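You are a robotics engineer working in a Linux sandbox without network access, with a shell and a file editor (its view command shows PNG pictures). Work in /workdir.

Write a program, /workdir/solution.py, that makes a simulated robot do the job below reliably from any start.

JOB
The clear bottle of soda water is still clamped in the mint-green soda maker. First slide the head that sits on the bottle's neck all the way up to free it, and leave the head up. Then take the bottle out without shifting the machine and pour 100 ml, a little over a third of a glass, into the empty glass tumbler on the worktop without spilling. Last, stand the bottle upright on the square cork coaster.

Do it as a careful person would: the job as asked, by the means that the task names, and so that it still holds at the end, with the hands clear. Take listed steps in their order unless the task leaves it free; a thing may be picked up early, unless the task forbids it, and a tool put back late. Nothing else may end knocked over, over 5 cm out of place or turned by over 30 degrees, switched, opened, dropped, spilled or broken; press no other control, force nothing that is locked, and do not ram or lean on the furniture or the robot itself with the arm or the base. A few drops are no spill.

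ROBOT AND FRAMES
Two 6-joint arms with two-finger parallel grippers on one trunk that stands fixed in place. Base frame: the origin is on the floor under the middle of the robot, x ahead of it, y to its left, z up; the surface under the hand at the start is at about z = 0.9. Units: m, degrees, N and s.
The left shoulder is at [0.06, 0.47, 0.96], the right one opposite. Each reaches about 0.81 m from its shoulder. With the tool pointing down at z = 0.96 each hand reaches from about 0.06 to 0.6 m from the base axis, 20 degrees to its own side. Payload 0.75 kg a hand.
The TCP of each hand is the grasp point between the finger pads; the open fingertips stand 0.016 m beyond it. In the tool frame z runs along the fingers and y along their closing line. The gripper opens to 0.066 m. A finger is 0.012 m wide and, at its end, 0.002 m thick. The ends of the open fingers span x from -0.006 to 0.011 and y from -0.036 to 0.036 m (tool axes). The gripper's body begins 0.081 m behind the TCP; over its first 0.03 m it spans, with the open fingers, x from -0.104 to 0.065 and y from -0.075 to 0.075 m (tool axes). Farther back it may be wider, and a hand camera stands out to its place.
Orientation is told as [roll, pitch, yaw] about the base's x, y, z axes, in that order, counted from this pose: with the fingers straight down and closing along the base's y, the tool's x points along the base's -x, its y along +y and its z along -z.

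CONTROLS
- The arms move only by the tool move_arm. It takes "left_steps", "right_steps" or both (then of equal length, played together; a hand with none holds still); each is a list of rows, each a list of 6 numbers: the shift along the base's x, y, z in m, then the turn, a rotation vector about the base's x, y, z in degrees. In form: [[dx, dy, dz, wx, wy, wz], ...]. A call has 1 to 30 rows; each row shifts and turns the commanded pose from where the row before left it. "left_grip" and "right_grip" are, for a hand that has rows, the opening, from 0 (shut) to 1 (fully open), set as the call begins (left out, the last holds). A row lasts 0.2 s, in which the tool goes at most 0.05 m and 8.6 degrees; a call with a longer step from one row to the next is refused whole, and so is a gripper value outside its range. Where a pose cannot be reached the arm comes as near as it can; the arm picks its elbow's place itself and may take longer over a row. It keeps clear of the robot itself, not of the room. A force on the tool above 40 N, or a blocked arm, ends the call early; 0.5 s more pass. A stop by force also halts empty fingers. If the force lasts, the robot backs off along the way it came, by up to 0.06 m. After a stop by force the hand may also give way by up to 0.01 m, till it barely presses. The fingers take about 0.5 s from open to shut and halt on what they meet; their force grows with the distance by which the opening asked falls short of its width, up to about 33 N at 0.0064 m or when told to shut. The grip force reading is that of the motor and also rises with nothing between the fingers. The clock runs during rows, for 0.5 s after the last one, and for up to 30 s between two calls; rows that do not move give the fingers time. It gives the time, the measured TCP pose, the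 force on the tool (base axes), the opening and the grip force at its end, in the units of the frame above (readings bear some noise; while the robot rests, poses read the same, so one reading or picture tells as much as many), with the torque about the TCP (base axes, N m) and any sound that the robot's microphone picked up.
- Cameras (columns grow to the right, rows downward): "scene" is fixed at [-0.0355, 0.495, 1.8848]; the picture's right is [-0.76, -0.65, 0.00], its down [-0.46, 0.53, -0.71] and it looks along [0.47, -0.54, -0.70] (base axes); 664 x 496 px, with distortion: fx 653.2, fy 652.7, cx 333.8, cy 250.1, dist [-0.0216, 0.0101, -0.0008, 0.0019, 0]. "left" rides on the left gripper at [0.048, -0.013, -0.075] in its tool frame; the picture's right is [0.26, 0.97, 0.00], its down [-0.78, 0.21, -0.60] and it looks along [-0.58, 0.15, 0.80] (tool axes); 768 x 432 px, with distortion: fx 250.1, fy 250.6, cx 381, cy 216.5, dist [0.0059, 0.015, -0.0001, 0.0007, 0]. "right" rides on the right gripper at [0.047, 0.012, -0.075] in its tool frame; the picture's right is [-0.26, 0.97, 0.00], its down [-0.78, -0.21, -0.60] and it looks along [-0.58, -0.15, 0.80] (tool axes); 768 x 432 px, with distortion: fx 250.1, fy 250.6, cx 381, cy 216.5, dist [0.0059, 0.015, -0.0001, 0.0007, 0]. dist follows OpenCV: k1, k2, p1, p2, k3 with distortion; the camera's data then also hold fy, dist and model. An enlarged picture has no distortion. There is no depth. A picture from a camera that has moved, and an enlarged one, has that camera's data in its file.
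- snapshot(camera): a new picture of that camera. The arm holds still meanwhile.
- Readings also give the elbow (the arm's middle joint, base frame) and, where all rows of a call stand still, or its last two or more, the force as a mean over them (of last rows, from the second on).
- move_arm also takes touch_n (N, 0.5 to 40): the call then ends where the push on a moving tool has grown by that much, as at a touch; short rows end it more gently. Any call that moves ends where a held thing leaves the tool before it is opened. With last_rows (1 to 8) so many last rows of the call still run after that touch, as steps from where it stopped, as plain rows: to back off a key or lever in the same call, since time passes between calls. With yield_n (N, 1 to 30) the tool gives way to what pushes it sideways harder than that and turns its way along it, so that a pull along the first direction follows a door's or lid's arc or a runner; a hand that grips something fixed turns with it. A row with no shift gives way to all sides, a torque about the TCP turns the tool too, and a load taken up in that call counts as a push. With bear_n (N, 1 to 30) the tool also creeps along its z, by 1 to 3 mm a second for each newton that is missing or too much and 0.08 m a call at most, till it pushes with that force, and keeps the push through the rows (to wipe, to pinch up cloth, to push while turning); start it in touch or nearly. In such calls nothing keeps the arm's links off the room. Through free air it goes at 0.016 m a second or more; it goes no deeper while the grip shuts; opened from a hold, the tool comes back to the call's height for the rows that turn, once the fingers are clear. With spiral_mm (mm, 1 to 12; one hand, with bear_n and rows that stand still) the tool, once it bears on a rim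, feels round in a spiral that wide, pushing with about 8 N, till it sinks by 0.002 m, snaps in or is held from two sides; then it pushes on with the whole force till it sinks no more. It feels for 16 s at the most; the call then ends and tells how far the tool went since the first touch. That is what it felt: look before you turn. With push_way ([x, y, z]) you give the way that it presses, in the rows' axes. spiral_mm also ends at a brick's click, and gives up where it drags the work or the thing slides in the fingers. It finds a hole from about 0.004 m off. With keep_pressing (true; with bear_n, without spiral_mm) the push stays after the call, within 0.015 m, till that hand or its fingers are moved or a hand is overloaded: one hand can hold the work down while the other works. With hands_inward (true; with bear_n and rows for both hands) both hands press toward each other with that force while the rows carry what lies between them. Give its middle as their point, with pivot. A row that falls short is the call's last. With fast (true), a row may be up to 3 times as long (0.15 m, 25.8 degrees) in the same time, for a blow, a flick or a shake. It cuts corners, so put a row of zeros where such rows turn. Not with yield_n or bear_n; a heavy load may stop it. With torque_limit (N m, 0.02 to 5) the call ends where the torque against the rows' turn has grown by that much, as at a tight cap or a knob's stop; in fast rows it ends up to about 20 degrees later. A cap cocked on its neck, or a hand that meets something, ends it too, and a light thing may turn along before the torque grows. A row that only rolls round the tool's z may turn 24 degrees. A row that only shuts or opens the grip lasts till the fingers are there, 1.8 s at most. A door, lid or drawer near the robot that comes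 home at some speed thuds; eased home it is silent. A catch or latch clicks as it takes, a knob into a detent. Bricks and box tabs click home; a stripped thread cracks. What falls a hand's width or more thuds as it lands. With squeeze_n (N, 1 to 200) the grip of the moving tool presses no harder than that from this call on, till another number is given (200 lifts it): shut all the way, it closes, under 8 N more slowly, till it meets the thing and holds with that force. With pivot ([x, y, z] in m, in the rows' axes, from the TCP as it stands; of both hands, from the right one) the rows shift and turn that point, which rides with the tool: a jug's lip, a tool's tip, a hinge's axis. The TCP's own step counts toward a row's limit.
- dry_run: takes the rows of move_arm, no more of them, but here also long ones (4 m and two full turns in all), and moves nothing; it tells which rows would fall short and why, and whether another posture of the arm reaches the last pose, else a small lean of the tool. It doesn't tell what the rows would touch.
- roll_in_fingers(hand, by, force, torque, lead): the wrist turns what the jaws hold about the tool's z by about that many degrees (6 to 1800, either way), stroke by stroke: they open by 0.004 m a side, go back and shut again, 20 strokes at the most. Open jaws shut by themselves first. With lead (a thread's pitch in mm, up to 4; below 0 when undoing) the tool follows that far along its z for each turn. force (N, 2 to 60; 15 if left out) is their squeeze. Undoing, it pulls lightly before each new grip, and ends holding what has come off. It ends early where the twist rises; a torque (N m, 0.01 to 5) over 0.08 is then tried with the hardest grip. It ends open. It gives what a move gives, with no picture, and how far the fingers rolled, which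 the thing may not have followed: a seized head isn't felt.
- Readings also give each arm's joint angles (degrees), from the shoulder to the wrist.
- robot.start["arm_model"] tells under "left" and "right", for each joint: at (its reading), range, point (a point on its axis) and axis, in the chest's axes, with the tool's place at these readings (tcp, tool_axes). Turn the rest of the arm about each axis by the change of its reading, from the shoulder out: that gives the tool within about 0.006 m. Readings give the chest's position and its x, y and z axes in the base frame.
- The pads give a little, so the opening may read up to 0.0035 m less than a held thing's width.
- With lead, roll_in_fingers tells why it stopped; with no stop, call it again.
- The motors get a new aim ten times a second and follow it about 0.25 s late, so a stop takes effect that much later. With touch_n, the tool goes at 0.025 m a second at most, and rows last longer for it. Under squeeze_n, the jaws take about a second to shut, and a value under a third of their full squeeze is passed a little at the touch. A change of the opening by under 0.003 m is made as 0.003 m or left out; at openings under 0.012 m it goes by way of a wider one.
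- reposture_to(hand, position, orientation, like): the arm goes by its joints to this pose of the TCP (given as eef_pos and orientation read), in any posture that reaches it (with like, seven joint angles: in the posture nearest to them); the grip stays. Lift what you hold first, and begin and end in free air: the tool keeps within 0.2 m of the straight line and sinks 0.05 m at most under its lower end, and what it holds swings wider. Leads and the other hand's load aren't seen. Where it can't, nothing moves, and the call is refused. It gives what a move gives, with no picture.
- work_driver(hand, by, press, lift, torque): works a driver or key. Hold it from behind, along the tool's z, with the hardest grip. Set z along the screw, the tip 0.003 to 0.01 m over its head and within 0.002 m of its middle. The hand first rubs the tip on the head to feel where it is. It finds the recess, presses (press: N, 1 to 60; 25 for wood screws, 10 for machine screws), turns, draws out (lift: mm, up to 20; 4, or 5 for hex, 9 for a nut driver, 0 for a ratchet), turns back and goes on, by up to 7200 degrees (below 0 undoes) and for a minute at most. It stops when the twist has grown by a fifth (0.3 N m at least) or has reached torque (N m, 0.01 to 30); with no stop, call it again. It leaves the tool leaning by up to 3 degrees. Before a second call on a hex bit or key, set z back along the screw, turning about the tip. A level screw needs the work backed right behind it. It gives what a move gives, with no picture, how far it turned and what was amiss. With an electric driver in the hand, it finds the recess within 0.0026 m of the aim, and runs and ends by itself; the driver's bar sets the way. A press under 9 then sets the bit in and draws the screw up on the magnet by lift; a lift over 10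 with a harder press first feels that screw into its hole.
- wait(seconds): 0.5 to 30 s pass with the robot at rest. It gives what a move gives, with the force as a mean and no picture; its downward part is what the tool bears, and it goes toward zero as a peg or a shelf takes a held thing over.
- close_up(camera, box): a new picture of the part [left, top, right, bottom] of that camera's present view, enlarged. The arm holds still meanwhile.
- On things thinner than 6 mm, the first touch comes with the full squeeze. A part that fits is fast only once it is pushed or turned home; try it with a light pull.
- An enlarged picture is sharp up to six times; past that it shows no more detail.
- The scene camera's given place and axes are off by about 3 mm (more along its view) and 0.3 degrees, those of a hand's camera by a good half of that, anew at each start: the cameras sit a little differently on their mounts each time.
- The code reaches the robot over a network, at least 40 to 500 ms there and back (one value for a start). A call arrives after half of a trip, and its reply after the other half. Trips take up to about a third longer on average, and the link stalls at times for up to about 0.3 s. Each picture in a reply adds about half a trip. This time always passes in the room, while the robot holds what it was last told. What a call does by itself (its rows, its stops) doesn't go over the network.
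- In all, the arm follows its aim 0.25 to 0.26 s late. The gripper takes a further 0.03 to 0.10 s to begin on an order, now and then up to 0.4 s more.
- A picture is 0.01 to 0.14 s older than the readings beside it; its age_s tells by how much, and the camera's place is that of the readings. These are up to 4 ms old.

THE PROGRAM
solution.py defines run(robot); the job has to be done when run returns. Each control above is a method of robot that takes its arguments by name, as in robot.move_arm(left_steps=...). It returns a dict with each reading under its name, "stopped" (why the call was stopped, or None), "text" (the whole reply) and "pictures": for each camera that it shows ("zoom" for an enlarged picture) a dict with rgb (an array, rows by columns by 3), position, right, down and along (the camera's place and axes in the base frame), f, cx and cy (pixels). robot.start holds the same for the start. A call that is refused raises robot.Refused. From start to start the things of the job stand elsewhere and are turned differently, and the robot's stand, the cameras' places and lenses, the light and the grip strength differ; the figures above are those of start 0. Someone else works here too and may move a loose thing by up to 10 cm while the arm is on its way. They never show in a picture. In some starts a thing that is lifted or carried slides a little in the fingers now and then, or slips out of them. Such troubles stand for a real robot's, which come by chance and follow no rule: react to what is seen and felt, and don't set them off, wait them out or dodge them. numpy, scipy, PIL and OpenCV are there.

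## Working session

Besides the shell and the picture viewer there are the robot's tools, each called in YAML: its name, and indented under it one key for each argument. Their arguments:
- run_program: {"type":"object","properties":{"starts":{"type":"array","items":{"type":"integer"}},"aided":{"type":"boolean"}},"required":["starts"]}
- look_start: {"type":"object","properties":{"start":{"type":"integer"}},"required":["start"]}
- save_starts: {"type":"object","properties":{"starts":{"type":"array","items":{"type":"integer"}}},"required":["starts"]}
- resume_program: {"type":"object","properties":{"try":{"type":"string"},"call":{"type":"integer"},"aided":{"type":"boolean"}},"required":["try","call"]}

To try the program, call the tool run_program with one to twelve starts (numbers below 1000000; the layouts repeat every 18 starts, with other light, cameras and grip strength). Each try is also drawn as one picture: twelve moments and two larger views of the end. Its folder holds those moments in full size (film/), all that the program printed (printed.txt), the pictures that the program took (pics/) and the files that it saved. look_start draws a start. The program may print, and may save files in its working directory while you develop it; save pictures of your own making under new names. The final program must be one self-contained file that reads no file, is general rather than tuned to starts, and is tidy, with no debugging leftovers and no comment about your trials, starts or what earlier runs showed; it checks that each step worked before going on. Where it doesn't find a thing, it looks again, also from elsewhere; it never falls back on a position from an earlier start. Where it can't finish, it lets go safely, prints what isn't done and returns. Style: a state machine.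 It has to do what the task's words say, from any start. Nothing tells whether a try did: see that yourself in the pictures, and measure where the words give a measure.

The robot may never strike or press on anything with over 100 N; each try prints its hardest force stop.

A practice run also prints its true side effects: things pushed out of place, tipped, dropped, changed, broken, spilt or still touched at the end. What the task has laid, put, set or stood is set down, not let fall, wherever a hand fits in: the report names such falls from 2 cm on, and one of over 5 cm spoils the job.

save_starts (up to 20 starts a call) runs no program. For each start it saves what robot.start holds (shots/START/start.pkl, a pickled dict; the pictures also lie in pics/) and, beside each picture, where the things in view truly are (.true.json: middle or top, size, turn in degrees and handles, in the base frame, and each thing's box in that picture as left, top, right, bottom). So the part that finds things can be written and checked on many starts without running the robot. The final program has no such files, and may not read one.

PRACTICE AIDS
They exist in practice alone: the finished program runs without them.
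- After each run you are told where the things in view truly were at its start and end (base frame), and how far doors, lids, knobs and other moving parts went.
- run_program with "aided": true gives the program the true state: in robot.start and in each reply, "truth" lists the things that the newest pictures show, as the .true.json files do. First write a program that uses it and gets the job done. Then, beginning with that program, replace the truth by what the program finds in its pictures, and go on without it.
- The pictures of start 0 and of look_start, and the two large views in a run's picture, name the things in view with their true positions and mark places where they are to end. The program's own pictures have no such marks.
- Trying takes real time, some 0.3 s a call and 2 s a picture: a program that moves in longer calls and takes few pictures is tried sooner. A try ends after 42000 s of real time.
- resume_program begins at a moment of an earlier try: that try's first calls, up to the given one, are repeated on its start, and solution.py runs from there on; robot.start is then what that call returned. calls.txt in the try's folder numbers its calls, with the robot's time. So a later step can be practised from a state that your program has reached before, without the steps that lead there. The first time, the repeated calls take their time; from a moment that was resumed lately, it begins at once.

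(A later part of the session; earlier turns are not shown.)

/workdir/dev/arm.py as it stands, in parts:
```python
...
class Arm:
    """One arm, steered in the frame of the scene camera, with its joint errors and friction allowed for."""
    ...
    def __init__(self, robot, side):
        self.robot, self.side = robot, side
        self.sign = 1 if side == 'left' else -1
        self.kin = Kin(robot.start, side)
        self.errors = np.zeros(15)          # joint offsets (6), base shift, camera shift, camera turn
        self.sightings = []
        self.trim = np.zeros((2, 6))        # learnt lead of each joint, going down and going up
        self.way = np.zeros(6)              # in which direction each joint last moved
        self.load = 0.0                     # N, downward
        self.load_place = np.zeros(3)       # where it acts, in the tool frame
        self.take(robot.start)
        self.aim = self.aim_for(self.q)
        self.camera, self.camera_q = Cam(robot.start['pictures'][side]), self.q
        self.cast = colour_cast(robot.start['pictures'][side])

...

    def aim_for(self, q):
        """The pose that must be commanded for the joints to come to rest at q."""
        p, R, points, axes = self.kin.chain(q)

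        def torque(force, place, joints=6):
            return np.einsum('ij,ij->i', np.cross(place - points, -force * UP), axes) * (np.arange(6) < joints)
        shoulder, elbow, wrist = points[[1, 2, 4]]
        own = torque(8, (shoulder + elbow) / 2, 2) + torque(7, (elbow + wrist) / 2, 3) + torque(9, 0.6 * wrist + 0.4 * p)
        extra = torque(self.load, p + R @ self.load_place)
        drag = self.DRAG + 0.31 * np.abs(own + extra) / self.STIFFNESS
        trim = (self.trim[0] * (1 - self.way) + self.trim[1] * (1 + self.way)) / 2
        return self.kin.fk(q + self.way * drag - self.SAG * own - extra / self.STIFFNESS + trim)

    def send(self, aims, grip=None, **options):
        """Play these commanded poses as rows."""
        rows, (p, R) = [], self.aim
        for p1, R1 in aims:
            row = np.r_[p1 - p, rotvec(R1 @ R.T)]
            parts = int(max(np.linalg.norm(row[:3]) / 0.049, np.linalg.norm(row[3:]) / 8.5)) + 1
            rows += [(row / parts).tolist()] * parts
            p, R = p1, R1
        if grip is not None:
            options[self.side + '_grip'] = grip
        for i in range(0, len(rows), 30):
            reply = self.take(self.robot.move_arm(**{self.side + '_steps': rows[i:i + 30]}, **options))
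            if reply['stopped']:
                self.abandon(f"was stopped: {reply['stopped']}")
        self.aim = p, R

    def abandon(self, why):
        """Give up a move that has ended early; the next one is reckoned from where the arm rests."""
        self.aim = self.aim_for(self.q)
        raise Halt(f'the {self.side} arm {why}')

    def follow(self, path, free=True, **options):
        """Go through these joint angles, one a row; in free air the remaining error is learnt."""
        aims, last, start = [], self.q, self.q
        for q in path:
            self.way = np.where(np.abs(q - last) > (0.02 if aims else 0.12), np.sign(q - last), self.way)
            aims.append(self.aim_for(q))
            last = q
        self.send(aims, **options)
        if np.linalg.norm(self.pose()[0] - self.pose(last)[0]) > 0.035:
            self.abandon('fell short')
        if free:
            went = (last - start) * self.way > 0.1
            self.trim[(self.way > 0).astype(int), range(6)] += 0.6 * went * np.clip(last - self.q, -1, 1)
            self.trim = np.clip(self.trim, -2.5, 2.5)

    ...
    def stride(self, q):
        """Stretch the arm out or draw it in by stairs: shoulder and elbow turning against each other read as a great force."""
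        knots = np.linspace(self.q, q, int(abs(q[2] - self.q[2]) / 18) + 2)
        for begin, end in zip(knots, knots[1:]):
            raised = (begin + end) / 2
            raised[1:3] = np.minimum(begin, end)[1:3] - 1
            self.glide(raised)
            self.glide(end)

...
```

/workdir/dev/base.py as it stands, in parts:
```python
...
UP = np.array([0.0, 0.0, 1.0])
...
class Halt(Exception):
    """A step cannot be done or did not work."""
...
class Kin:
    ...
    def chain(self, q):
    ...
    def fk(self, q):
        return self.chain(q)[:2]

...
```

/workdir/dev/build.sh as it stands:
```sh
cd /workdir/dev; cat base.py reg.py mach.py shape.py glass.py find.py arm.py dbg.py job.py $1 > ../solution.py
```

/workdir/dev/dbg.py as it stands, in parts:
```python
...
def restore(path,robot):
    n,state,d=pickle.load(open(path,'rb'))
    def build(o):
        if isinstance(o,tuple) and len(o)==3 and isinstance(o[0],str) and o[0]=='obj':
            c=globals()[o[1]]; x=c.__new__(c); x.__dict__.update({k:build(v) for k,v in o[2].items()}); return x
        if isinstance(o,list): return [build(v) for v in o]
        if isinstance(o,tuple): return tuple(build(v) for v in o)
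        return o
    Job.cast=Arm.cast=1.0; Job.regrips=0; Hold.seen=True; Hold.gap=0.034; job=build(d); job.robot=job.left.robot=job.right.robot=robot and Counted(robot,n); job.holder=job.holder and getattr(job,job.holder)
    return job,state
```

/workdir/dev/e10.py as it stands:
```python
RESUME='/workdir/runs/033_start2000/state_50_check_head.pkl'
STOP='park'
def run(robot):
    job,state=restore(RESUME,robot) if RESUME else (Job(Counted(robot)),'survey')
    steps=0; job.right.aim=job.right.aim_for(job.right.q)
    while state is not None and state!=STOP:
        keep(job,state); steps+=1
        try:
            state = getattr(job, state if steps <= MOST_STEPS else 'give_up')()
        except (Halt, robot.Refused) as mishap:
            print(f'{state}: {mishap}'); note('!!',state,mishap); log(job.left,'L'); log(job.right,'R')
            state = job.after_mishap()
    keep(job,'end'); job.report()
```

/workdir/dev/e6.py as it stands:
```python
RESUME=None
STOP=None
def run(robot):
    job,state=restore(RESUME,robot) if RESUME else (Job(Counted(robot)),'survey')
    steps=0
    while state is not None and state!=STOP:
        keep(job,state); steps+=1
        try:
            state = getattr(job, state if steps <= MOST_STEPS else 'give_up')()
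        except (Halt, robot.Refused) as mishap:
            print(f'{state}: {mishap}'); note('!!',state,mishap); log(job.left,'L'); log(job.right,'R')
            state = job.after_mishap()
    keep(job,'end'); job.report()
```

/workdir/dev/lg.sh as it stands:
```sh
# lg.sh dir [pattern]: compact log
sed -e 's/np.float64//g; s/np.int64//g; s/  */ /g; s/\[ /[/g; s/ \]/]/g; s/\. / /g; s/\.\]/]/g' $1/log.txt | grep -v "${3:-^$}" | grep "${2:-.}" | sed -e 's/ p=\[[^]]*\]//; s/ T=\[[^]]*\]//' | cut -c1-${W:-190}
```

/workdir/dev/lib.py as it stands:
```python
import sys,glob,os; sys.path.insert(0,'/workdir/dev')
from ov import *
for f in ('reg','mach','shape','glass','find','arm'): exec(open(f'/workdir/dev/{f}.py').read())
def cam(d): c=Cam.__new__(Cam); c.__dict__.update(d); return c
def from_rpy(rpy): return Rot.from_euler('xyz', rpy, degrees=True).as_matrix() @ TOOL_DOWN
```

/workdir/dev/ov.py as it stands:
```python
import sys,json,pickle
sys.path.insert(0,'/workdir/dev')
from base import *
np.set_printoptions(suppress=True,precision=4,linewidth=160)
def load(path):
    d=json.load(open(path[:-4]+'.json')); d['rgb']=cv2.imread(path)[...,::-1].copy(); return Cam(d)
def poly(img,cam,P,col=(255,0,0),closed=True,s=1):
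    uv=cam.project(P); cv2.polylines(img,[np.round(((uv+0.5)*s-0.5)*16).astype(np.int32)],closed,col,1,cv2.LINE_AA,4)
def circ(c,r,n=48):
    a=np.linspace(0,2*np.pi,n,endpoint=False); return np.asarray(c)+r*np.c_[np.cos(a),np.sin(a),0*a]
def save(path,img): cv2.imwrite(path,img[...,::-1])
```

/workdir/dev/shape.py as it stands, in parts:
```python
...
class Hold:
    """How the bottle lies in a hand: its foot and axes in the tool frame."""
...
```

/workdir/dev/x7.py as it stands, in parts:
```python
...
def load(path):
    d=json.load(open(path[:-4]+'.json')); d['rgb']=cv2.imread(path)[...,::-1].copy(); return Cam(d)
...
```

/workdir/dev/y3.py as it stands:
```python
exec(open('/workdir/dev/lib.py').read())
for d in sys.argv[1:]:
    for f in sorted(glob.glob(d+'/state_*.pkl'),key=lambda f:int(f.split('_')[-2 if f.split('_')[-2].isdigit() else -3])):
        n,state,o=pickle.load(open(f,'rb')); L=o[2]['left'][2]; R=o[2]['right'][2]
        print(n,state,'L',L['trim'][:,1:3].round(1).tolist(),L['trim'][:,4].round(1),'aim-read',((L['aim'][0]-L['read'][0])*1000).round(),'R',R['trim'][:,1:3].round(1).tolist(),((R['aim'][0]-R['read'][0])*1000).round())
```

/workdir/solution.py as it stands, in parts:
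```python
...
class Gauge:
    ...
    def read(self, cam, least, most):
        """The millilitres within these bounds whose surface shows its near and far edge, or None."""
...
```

```bash
cd /workdir && ls runs/014_*/D.pkl; cat > dev/y4.py <<'E'
exec(open('/workdir/dev/lib.py').read())
class Rb: pass
for f in glob.glob('/workdir/runs/014_*/D.pkl'):
    s=int(f.split('start')[1].split('/')[0]); rb=Rb(); rb.start=pickle.load(open(f'/workdir/shots/{s}/start.pkl','rb'))
    D=pickle.load(open(f,'rb')); print(s,len(D),[np.shape(x) if not isinstance(x,(tuple,str)) else type(x) for x in D[0]], D[0][-1])
    break
print(rb.start.keys())
E
python3 dev/y4.py; grep -n "D.append" -B8 -A3 runs/014_start*/solution.py | head -40 | cut -d- -f3- | cut -c1-200
```

```text
runs/014_start3/D.pkl
runs/014_start7/D.pkl
runs/014_start8/D.pkl
3 58 [<class 'str'>, (6,), (6,), (6,), (6,), (3,)] [ -1.  -15.7  -3.5]
dict_keys(['stopped', 'text', 'time_s', 'left_eef_pos', 'left_orientation', 'left_contact_force', 'left_ft_torque', 'left_finger_gap', 'left_gripper_force', 'left_joint angles', 'left_elbow', 'right_eef_pos', 'right_orientation', 'right_contact_force', 'right_ft_torque', 'right_finger_gap', 'right_gripper_force', 'right_joint angles', 'right_elbow', 'chest position', 'chest axes', 'pictures', 'arm_model'])
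                r=rng.uniform(0.35,0.78 if side=='right' else 0.62); az=rng.uniform(66,72); z=rng.uniform(1.13,1.3)
                if r<0.5: az=rng.uniform(50,70)
                p=A.kin.point[1]*[1,1,0]+r*heading(-az*A.sign)+z*UP
                q=A.solve(p,tool_axes(-A.sign*(az-rng.uniform(-10,45)),rng.uniform(-5,35),rng.uniform(150,210)),np.array([70,0,100,-60,50,-100.]))
                if q is None or q[4]<15 or q[2]<15 or np.abs(q-A.q).max()>110 and n>0: continue
            else:
                q=A.q+rng.choice([-1,1],6)*rng.uniform(1.5,4,6)
            before=A.q; A.glide(q,step=0.04,spin=7,free=False); n+=1
runs/014_start3/solution.py:552:            D.append((side,before,q,A.kin.ik(*A.aim,q),A.q,A.force))
        A.glide(home,step=0.04,spin=7)
    pickle.dump(D,open('D.pkl','wb'))

                r=rng.uniform(0.35,0.78 if side=='right' else 0.62); az=rng.uniform(66,72); z=rng.uniform(1.13,1.3)
                if r<0.5: az=rng.uniform(50,70)
                p=A.kin.point[1]*[1,1,0]+r*heading(-az*A.sign)+z*UP
                q=A.solve(p,tool_axes(-A.sign*(az-rng.uniform(-10,45)),rng.uniform(-5,35),rng.uniform(150,210)),np.array([70,0,100,-60,50,-100.]))
                if q is None or q[4]<15 or q[2]<15 or np.abs(q-A.q).max()>110 and n>0: continue
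            else:
                q=A.q+rng.choice([-1,1],6)*rng.uniform(1.5,4,6)
            before=A.q; A.glide(q,step=0.04,spin=7,free=False); n+=1
runs/014_start7/solution.py:552:            D.append((side,before,q,A.kin.ik(*A.aim,q),A.q,A.force))
        A.glide(home,step=0.04,spin=7)
    pickle.dump(D,open('D.pkl','wb'))

                r=rng.uniform(0.35,0.78 if side=='right' else 0.62); az=rng.uniform(66,72); z=rng.uniform(1.13,1.3)
                if r<0.5: az=rng.uniform(50,70)
                p=A.kin.point[1]*[1,1,0]+r*heading(-az*A.sign)+z*UP
                q=A.solve(p,tool_axes(-A.sign*(az-rng.uniform(-10,45)),rng.uniform(-5,35),rng.uniform(150,210)),np.array([70,0,100,-60,50,-100.]))
                if q is None or q[4]<15 or q[2]<15 or np.abs(q-A.q).max()>110 and n>0: continue
            else:
                q=A.q+rng.choice([-1,1],6)*rng.uniform(1.5,4,6)
            before=A.q; A.glide(q,step=0.04,spin=7,free=False); n+=1
runs/014_start8/solution.py:552:            D.append((side,before,q,A.kin.ik(*A.aim,q),A.q,A.force))
        A.glide(home,step=0.04,spin=7)
    pickle.dump(D,open('D.pkl','wb'))
```

```bash
cd /workdir && cat > dev/y4.py <<'E'
exec(open('/workdir/dev/lib.py').read())
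np.set_printoptions(suppress=True,precision=2,linewidth=200)
class Rb: pass
for f in glob.glob('/workdir/runs/014_*/D.pkl'):
    s=int(f.split('start')[1].split('/')[0]); rb=Rb(); rb.start=pickle.load(open(f'/workdir/shots/{s}/start.pkl','rb'))
    D=pickle.load(open(f,'rb'))
    for side in ('left','right'):
        A=Arm(rb,side); X=[];Y=[];O=[];Wy=[]
        for sd,b,q,aim,m,F in D:
            if sd!=side: continue
            p,R,pts,ax=A.kin.chain(m)
            def torque(force, place, joints=6): return np.einsum('ij,ij->i', np.cross(place - pts, -force * UP), ax) * (np.arange(6) < joints)
            sh,el,wr=pts[[1,2,4]]
            own=torque(8,(sh+el)/2,2)+torque(7,(el+wr)/2,3)+torque(9,.6*wr+.4*p)
            X.append(np.einsum('ij,ij->i',np.cross(p-pts,F),ax)/A.STIFFNESS); Y.append(aim-m+A.SAG*own); Wy.append(np.sign(q-b)*(A.DRAG+.31*abs(own)/A.STIFFNESS))
        X,Y,Wy=map(np.array,(X,Y,Wy))
        for j in range(3):
            c=np.polyfit(X[:,j],Y[:,j],1); print(s,side,j,'fit',c,'res',np.std(Y[:,j]-np.polyval(c,X[:,j])).round(2),'sd',Y[:,j].std().round(2),'way model res',np.std(Y[:,j]-Wy[:,j]).round(2))
E
python3 dev/y4.py
```

```text
3 left 0 fit [-0.33  0.06] res 0.27 sd 0.32 way model res 0.22
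3 left 1 fit [-1.45  0.04] res 0.52 sd 0.94 way model res 0.2
3 left 2 fit [-0.93  1.42] res 0.2 sd 0.5 way model res 0.22
3 right 0 fit [-0.13 -0.  ] res 0.21 sd 0.23 way model res 0.16
3 right 1 fit [-1.22 -0.04] res 0.65 sd 1.1 way model res 0.36
3 right 2 fit [-0.35  1.35] res 0.65 sd 0.68 way model res 0.74
8 left 0 fit [-0.06  0.25] res 0.28 sd 0.28 way model res 0.28
8 left 1 fit [-1.23  0.08] res 0.68 sd 1.02 way model res 0.23
8 left 2 fit [-0.95  1.04] res 0.33 sd 0.58 way model res 0.3
8 right 0 fit [ 0.   -0.01] res 0.26 sd 0.26 way model res 0.19
8 right 1 fit [-1.45 -0.06] res 0.71 sd 1.15 way model res 0.33
8 right 2 fit [-0.89  1.62] res 0.59 sd 0.73 way model res 0.53
7 left 0 fit [-0.07  0.24] res 0.21 sd 0.21 way model res 0.2
7 left 1 fit [-1.17  0.19] res 0.75 sd 1.0 way model res 0.2
7 left 2 fit [-0.91  0.96] res 0.25 sd 0.55 way model res 0.2
7 right 0 fit [ 0.01 -0.06] res 0.22 sd 0.22 way model res 0.16
7 right 1 fit [-1.35 -0.11] res 0.78 sd 1.19 way model res 0.48
7 right 2 fit [-0.52  1.76] res 0.77 sd 0.82 way model res 0.7
```

```bash
cd /workdir && python3 - <<'E'
def sub(f,a,b):
    s=open(f).read(); assert s.count(a)==1,(f,a,s.count(a)); open(f,'w').write(s.replace(a,b))
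A='dev/arm.py'
sub(A,'''    def aim_for(self, q):
        """The pose that must be commanded for the joints to come to rest at q."""
''','''    def lead(self, q):
        """By how much the joints' aims must lie beyond q for them to come to rest there."""
''')
sub(A,'''        return self.kin.fk(q + self.way * drag - self.SAG * own - extra / self.STIFFNESS + trim)
''','''        return self.way * drag - self.SAG * own - extra / self.STIFFNESS + trim

    def aim_for(self, q):
        return self.kin.fk(q + self.lead(q) - self.kept)
''')
sub(A,'''                self.abandon(f"was stopped: {reply['stopped']}")
        self.aim = p, R

    def abandon(self, why):
        """Give up a move that has ended early; the next one is reckoned from where the arm rests."""
        self.aim = self.aim_for(self.q)
        raise Halt(f'the {self.side} arm {why}')
''','''                self.way = np.zeros(6)
                self.kept, self.aim = self.lead(self.q), self.kin.fk(self.q)
                raise Halt(f"the {self.side} arm was stopped: {reply['stopped']}")
        self.aim = p, R
''')
sub(A,'''            self.abandon('fell short')
''','''            self.aim = self.aim_for(self.q)
            raise Halt(f'the {self.side} arm fell short')
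''')
sub(A,'''        self.load = 0.0                     # N, downward
''','''        self.kept = np.zeros(6)             # the lead that the motors have kept by themselves since a stop
        self.load = 0.0                     # N, downward
''')
sub(A,"np.minimum(begin, end)[1:3] - 1\n","np.minimum(begin, end)[1:3] - 1.5\n")
sub('dev/dbg.py',"Hold.seen=True;","Arm.kept=np.zeros(6); Hold.seen=True;")
sub('dev/e10.py',"job.right.aim=job.right.aim_for(job.right.q)","r=job.right; r.way=np.zeros(6); r.kept=r.lead(r.q); r.aim=r.kin.fk(r.q)")
E
sh dev/build.sh e10.py
```

```text
(no output)
```

resume_program:
  try: "033_start2000"
  call: 50

```text
start 2000: the program ran to its end; ended at 181 s after 47 calls; force stops 3, the hardest at 40 N; side effects: soda bottle is still touched; picture: runs/037_start2000/film.png
truly, at the start (base frame, m): soda maker head middle [0.511, 0.25, 1.139], slid to 0.055 (shut 0.0, open 0.055); soda bottle middle [0.511, 0.265, 1.01], turned 90.0 degrees; tumbler middle [0.428, 0.03, 0.95], turned -2.0 degrees; cork coaster middle [0.389, -0.271, 0.902], turned 58.0 degrees; kitchen scale tare button middle [0.374, 0.355, 0.919], slid to -0.0 (shut 0.0, open 0.002); kitchen scale middle [0.46, 0.41, 0.909], turned -90.0 degrees; sandwich press switch middle [0.529, -0.66, 0.928], turned to -7.0 degrees (shut -7.0, open 7.0); sandwich press plate middle [0.643, -0.55, 0.993], turned to -0.0 degrees (shut 0.0, open 100.0); soda gas button middle [0.511, 0.15, 1.234], slid to -0.0 (shut 0.0, open 0.003); soda maker middle [0.511, 0.215, 1.065], turned -180.0 degrees; stand mixer beater middle [0.55, 0.8, 1.031], turned to 0.0 degrees (shut 0.0, open 180.0); mixer bowl middle [0.55, 0.782, 1.016], turned -90.0 degrees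; sandwich press middle [0.666, -0.55, 0.934], turned -90.0 degrees
truly, at the end (base frame, m): soda maker head middle [0.511, 0.252, 1.194], slid to 0.0 (shut 0.0, open 0.055); soda bottle middle [0.373, 0.278, 1.024], turned 93.0 degrees; tumbler middle [0.428, 0.03, 0.95], turned -2.0 degrees; cork coaster middle [0.389, -0.271, 0.902], turned 58.0 degrees; soda maker middle [0.511, 0.217, 1.065], turned -179.0 degrees; kitchen scale tare button middle [0.375, 0.356, 0.919], slid to -0.0 (shut 0.0, open 0.002); soda gas button middle [0.512, 0.152, 1.234], slid to -0.0 (shut 0.0, open 0.003); kitchen scale middle [0.46, 0.412, 0.909], turned -89.0 degrees; lid middle [0.75, 0.27, 1.034], turned -90.0 degrees; napkin drawer middle [0.498, 0.19, 0.749], slid to 0.0 (shut 0.0, open 0.35); lid middle [0.75, 0.39, 1.034], turned -90.0 degrees; flakes jar middle [0.75, 0.27, 0.969], turned -90.0 degrees; slow cooker heat dial middle [0.543, -0.1, 0.952], turned to 210.0 degrees (shut 210.0, open 0.0); lentils jar middle [0.75, 0.39, 0.969], turned -90.0 degrees; sandwich press plate middle [0.643, -0.55, 0.993], turned to -0.0 degrees (shut 0.0, open 100.0); slow cooker lid middle [0.673, -0.1, 1.105], turned -90.0 degrees
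truly, parts that move: soda maker head slides from 0 (shut) to 55 (open) mm: 55 at the start, 0 to 55 on the way, 0 at the end; kitchen scale tare button slides from 0 (shut) to 2 (open) mm: -0 at the start, -0 to -0 on the way, -0 at the end; sandwich press switch turns from -7 (shut) to 7 (open) degrees: -7 at the start, -7 to -7 on the way, -7 at the end; sandwich press plate turns from 0 (shut) to 100 (open) degrees: -0 at the start, -0 to -0 on the way, -0 at the end; soda gas button slides from 0 (shut) to 3 (open) mm: -0 at the start, -0 to -0 on the way, -0 at the end; stand mixer beater turns from 0 (shut) to 180 (open) degrees: 0 at the start, 0 to 0 on the way, 0 at the end; slow cooker heat dial turns from 210 (shut) to 0 (open) degrees: 210 at the start, 210 to 210 on the way, 210 at the end; napkin drawer slides from 0 (shut) to 350 (open) mm: 0 at the start, 0 to 0 on the way, 0 at the end
check_head: the right arm fell short
check_head: the right arm fell short
check_head: the right arm was stopped: stopped in row 3 (right hand): the force on the tool passed its limit at 40 N (the readings are from after the stop); the commanded pose is now the measured one
check_head: the right arm was stopped: stopped in row 4 (right hand): the force on the tool passed its limit at 40 N (the readings are from after the stop); the commanded pose is now the measured one
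Not done: the tumbler holds 0 ml instead of 100; the bottle was not seen standing on the coaster.
```

```bash
cd /workdir && grep '^R\|^!!' runs/037_start2000/log.txt | sed -e 's/  */ /g' | cut -c1-150; cat runs/037_start2000/calls.txt | sed -n 50,66p; python3 dev/y3.py runs/037_start2000 | sed -e 's/ L .*R / R /' | head -12; W=170 sh dev/lg.sh runs/033_start2000 '^R' | head -12
```

```text
!! check_head the right arm fell short
R: t=106.1 p=[0.4362 0.0599 1.3984] q=[ 54. 35. 16. 1. 30. 165.] gap=0.0 F=[ 7. 10. 3.]
!! check_head the right arm fell short
R: t=109.0 p=[0.4233 0.0403 1.437 ] q=[ 54. 33. 14. 0. 28. 165.] gap=0.0 F=[9. 9. 3.]
!! check_head the right arm was stopped: stopped in row 3 (right hand): the force on the tool passed its limit at 40 N (the readings are from after th
R: t=115.5 p=[0.4289 0.0496 1.3989] q=[ 54. 25. 33. -0. 21. 165.] gap=0.0 F=[ -7. -10. -8.]
!! check_head the right arm was stopped: stopped in row 4 (right hand): the force on the tool passed its limit at 40 N (the readings are from after th
R: t=116.8 p=[0.4259 0.0461 1.4067] q=[ 54. 25. 34. 0. 20. 165.] gap=0.0 F=[-13. -19. -18.]
Rback: t=132.2 p=[0.4213 0.0427 1.2572] q=[ 54. 13. 72. 0. 8. 165.] gap=0.0 F=[3. 3. 8.]
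50 102.3 s move_arm
51 105.3 s move_arm
52 106.1 s move_arm
53 108.0 s move_arm
54 109.0 s move_arm
55 111.5 s move_arm
56 114.5 s move_arm
57 115.5 s move_arm
58 116.8 s move_arm
59 119.1 s move_arm
60 121.8 s move_arm
61 124.3 s move_arm
62 127.1 s move_arm
63 129.4 s move_arm
64 132.2 s move_arm
65 132.3 s close_up
66 132.4 s snapshot
50 check_head R [[1.3, -2.5], [1.0, -1.2]] [-0.  0. -0.]
52 check_head R [[0.7, -1.9], [1.0, -1.2]] [-43. -60. 171.]
52 recover R [[0.7, -1.9], [1.0, -1.2]] [-43. -60. 171.]
54 check_head R [[0.1, -1.3], [1.0, -1.2]] [-59. -84. 217.]
54 recover R [[0.1, -1.3], [1.0, -1.2]] [-59. -84. 217.]
57 recover R [[0.0, -0.9], [1.5, -1.8]] [-45. -65. 158.]
57 check_head R [[0.0, -0.9], [1.5, -1.8]] [-45. -65. 158.]
58 check_head R [[0.0, -0.9], [1.5, -1.8]] [-48. -68. 166.]
58 recover R [[0.0, -0.9], [1.5, -1.8]] [-48. -68. 166.]
66 take_out R [[-0.2, -0.9], [0.9, -2.5]] [-48. -68.   9.]
97 end R [[0.2, -0.9], [0.9, -1.3]] [-150. -443.  -48.]
Rabove: t=56.6 err=[2 0.5 -6.6] rot=[-0.5 0.6 -0.2] q=[54 40 25 1 33 164] gap=0.0 F=[4 6 9] head=0.055 [0.511, 0.25] B=[0.511, 0.265, 1.01] tilt=0
Rabove: t=58.6 err=[-1.8 -3.4 8.4] rot=[1.1 -0.5 -0.2] q=[54 39 26 1 31 165] gap=0.0 F=[7 9 10] head=0.055 [0.511, 0.25] B=[0.511, 0.265, 1.01] tilt=0
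Rabove: t=61.6 err=[-0.2 0 -0.8] rot=[-0.2 0.1 0] q=[54 40 24 1 33 164] gap=0.0 F=[-17 -20 -13] head=0.055 [0.511, 0.25] B=[0.511, 0.265, 1.01] tilt=0
Ron: t=63.8 err=[-0 -3.1 5] rot=[0.3 -0.4 -0.2] q=[54 41 25 1 32 164] gap=0.0 F=[3 5 10] head=0.055 [0.511, 0.25] B=[0.511, 0.265, 1.01] tilt=0
Rpress: t=66.4 err=[1 -2.9 4.7] rot=[1 -0.3 -0.2] q=[54 41 26 1 31 164] gap=0.0 F=[-7 -12 5] head=0.055 [0.511, 0.25] B=[0.511, 0.265, 1.01] tilt=0
R: t=102.3 q=[54 40 27 2 30 164] gap=0.0 F=[6 8 6] head=0.0 [0.511, 0.252] B=[0.511, 0.267, 1.01] tilt=0
Rback: t=107.4 q=[54 34 13 1 33 165] gap=0.0 F=[-3 -3 -1] head=0.0 [0.511, 0.252] B=[0.511, 0.267, 1.01] tilt=0
```

```bash
cd /workdir && python3 - <<'E'
def sub(f,a,b):
    s=open(f).read(); assert s.count(a)==1,(f,a,s.count(a)); open(f,'w').write(s.replace(a,b))
A='dev/arm.py'
sub(A,'''    def lead(self, q):
        """By how much the joints' aims must lie beyond q for them to come to rest there."""
''','''    def aim_for(self, q):
        """The pose that must be commanded for the joints to come to rest at q."""
''')
sub(A,'''        return self.way * drag - self.SAG * own - extra / self.STIFFNESS + trim

    def aim_for(self, q):
        return self.kin.fk(q + self.lead(q) - self.kept)
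''','''        return self.kin.fk(q + self.way * drag - self.SAG * own - extra / self.STIFFNESS + trim)
''')
sub(A,'''                self.way = np.zeros(6)
                self.kept, self.aim = self.lead(self.q), self.kin.fk(self.q)
                raise Halt(f"the {self.side} arm was stopped: {reply['stopped']}")
        self.aim = p, R
''','''                self.abandon(f"was stopped: {reply['stopped']}")
        self.aim = p, R

    def abandon(self, why):
        """Give up a move that has ended early; the next one is reckoned afresh from where the arm rests."""
        self.way, self.trim = np.zeros(6), self.trim - self.trim.mean(0)
        self.aim = self.aim_for(self.q)
        raise Halt(f'the {self.side} arm {why}')
''')
sub(A,'''            self.aim = self.aim_for(self.q)
            raise Halt(f'the {self.side} arm fell short')
''','''            self.abandon('fell short')
''')
sub(A,'''        self.kept = np.zeros(6)             # the lead that the motors have kept by themselves since a stop
''','')
sub('dev/dbg.py',"Arm.kept=np.zeros(6); ","")
sub('dev/e10.py',"r.kept=r.lead(r.q); r.aim=r.kin.fk(r.q)","r.trim=r.trim-r.trim.mean(0); r.aim=r.aim_for(r.q)")
sub('dev/e10.py',"STOP='park'","STOP='take_out'")
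E
sh dev/build.sh e10.py
```

```text
(no output)
```

resume_program:
  try: "033_start2000"
  call: 50

```text
start 2000: the program ran to its end; ended at 120 s after 8 calls; force stops 1, the hardest at 40 N; side effects: none; picture: runs/038_start2000/film.png
truly, at the start (base frame, m): soda maker head middle [0.511, 0.25, 1.139], slid to 0.055 (shut 0.0, open 0.055); soda bottle middle [0.511, 0.265, 1.01], turned 90.0 degrees; tumbler middle [0.428, 0.03, 0.95], turned -2.0 degrees; cork coaster middle [0.389, -0.271, 0.902], turned 58.0 degrees; kitchen scale tare button middle [0.374, 0.355, 0.919], slid to -0.0 (shut 0.0, open 0.002); kitchen scale middle [0.46, 0.41, 0.909], turned -90.0 degrees; sandwich press switch middle [0.529, -0.66, 0.928], turned to -7.0 degrees (shut -7.0, open 7.0); sandwich press plate middle [0.643, -0.55, 0.993], turned to -0.0 degrees (shut 0.0, open 100.0); soda gas button middle [0.511, 0.15, 1.234], slid to -0.0 (shut 0.0, open 0.003); soda maker middle [0.511, 0.215, 1.065], turned -180.0 degrees; stand mixer beater middle [0.55, 0.8, 1.031], turned to 0.0 degrees (shut 0.0, open 180.0); mixer bowl middle [0.55, 0.782, 1.016], turned -90.0 degrees; sandwich press middle [0.666, -0.55, 0.934], turned -90.0 degrees
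truly, at the end (base frame, m): soda maker head middle [0.511, 0.252, 1.194], slid to 0.0 (shut 0.0, open 0.055); soda bottle middle [0.511, 0.267, 1.01], turned 91.0 degrees; tumbler middle [0.428, 0.03, 0.95], turned -2.0 degrees; cork coaster middle [0.389, -0.271, 0.902], turned 58.0 degrees; soda gas button middle [0.512, 0.152, 1.234], slid to -0.0 (shut 0.0, open 0.003); soda maker middle [0.511, 0.217, 1.065], turned -179.0 degrees; kitchen scale middle [0.46, 0.412, 0.909], turned -89.0 degrees; slow cooker lid middle [0.673, -0.1, 1.105], turned -90.0 degrees; slow cooker heat dial middle [0.543, -0.1, 0.952], turned to 210.0 degrees (shut 210.0, open 0.0); lid middle [0.75, 0.27, 1.034], turned -90.0 degrees; lid middle [0.75, 0.39, 1.034], turned -90.0 degrees; flakes jar middle [0.75, 0.27, 0.969], turned -90.0 degrees; slow cooker middle [0.673, -0.1, 0.99], turned -90.0 degrees; napkin drawer middle [0.498, 0.19, 0.749], slid to 0.0 (shut 0.0, open 0.35); lentils jar middle [0.75, 0.39, 0.969], turned -90.0 degrees
truly, parts that move: soda maker head slides from 0 (shut) to 55 (open) mm: 55 at the start, 0 to 55 on the way, 0 at the end; kitchen scale tare button slides from 0 (shut) to 2 (open) mm: -0 at the start, -0 to -0 on the way, -0 at the end; sandwich press switch turns from -7 (shut) to 7 (open) degrees: -7 at the start, -7 to -7 on the way, -7 at the end; sandwich press plate turns from 0 (shut) to 100 (open) degrees: -0 at the start, -0 to -0 on the way, -0 at the end; soda gas button slides from 0 (shut) to 3 (open) mm: -0 at the start, -0 to -0 on the way, -0 at the end; stand mixer beater turns from 0 (shut) to 180 (open) degrees: 0 at the start, 0 to 0 on the way, 0 at the end; slow cooker heat dial turns from 210 (shut) to 0 (open)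 degrees: 210 at the start, 210 to 210 on the way, 210 at the end; napkin drawer slides from 0 (shut) to 350 (open) mm: 0 at the start, 0 to 0 on the way, 0 at the end
Not done: the bottle is not out of the machine; the tumbler holds 0 ml instead of 100; the bottle was not seen standing on the coaster.
```

```bash
cd /workdir; sed -e "s#^STOP=None#STOP='pour'#" dev/e6.py > dev/e11.py && sh dev/build.sh e11.py && python3 dev/mock.py 18 | tail -1
```

```text
failed 0
```

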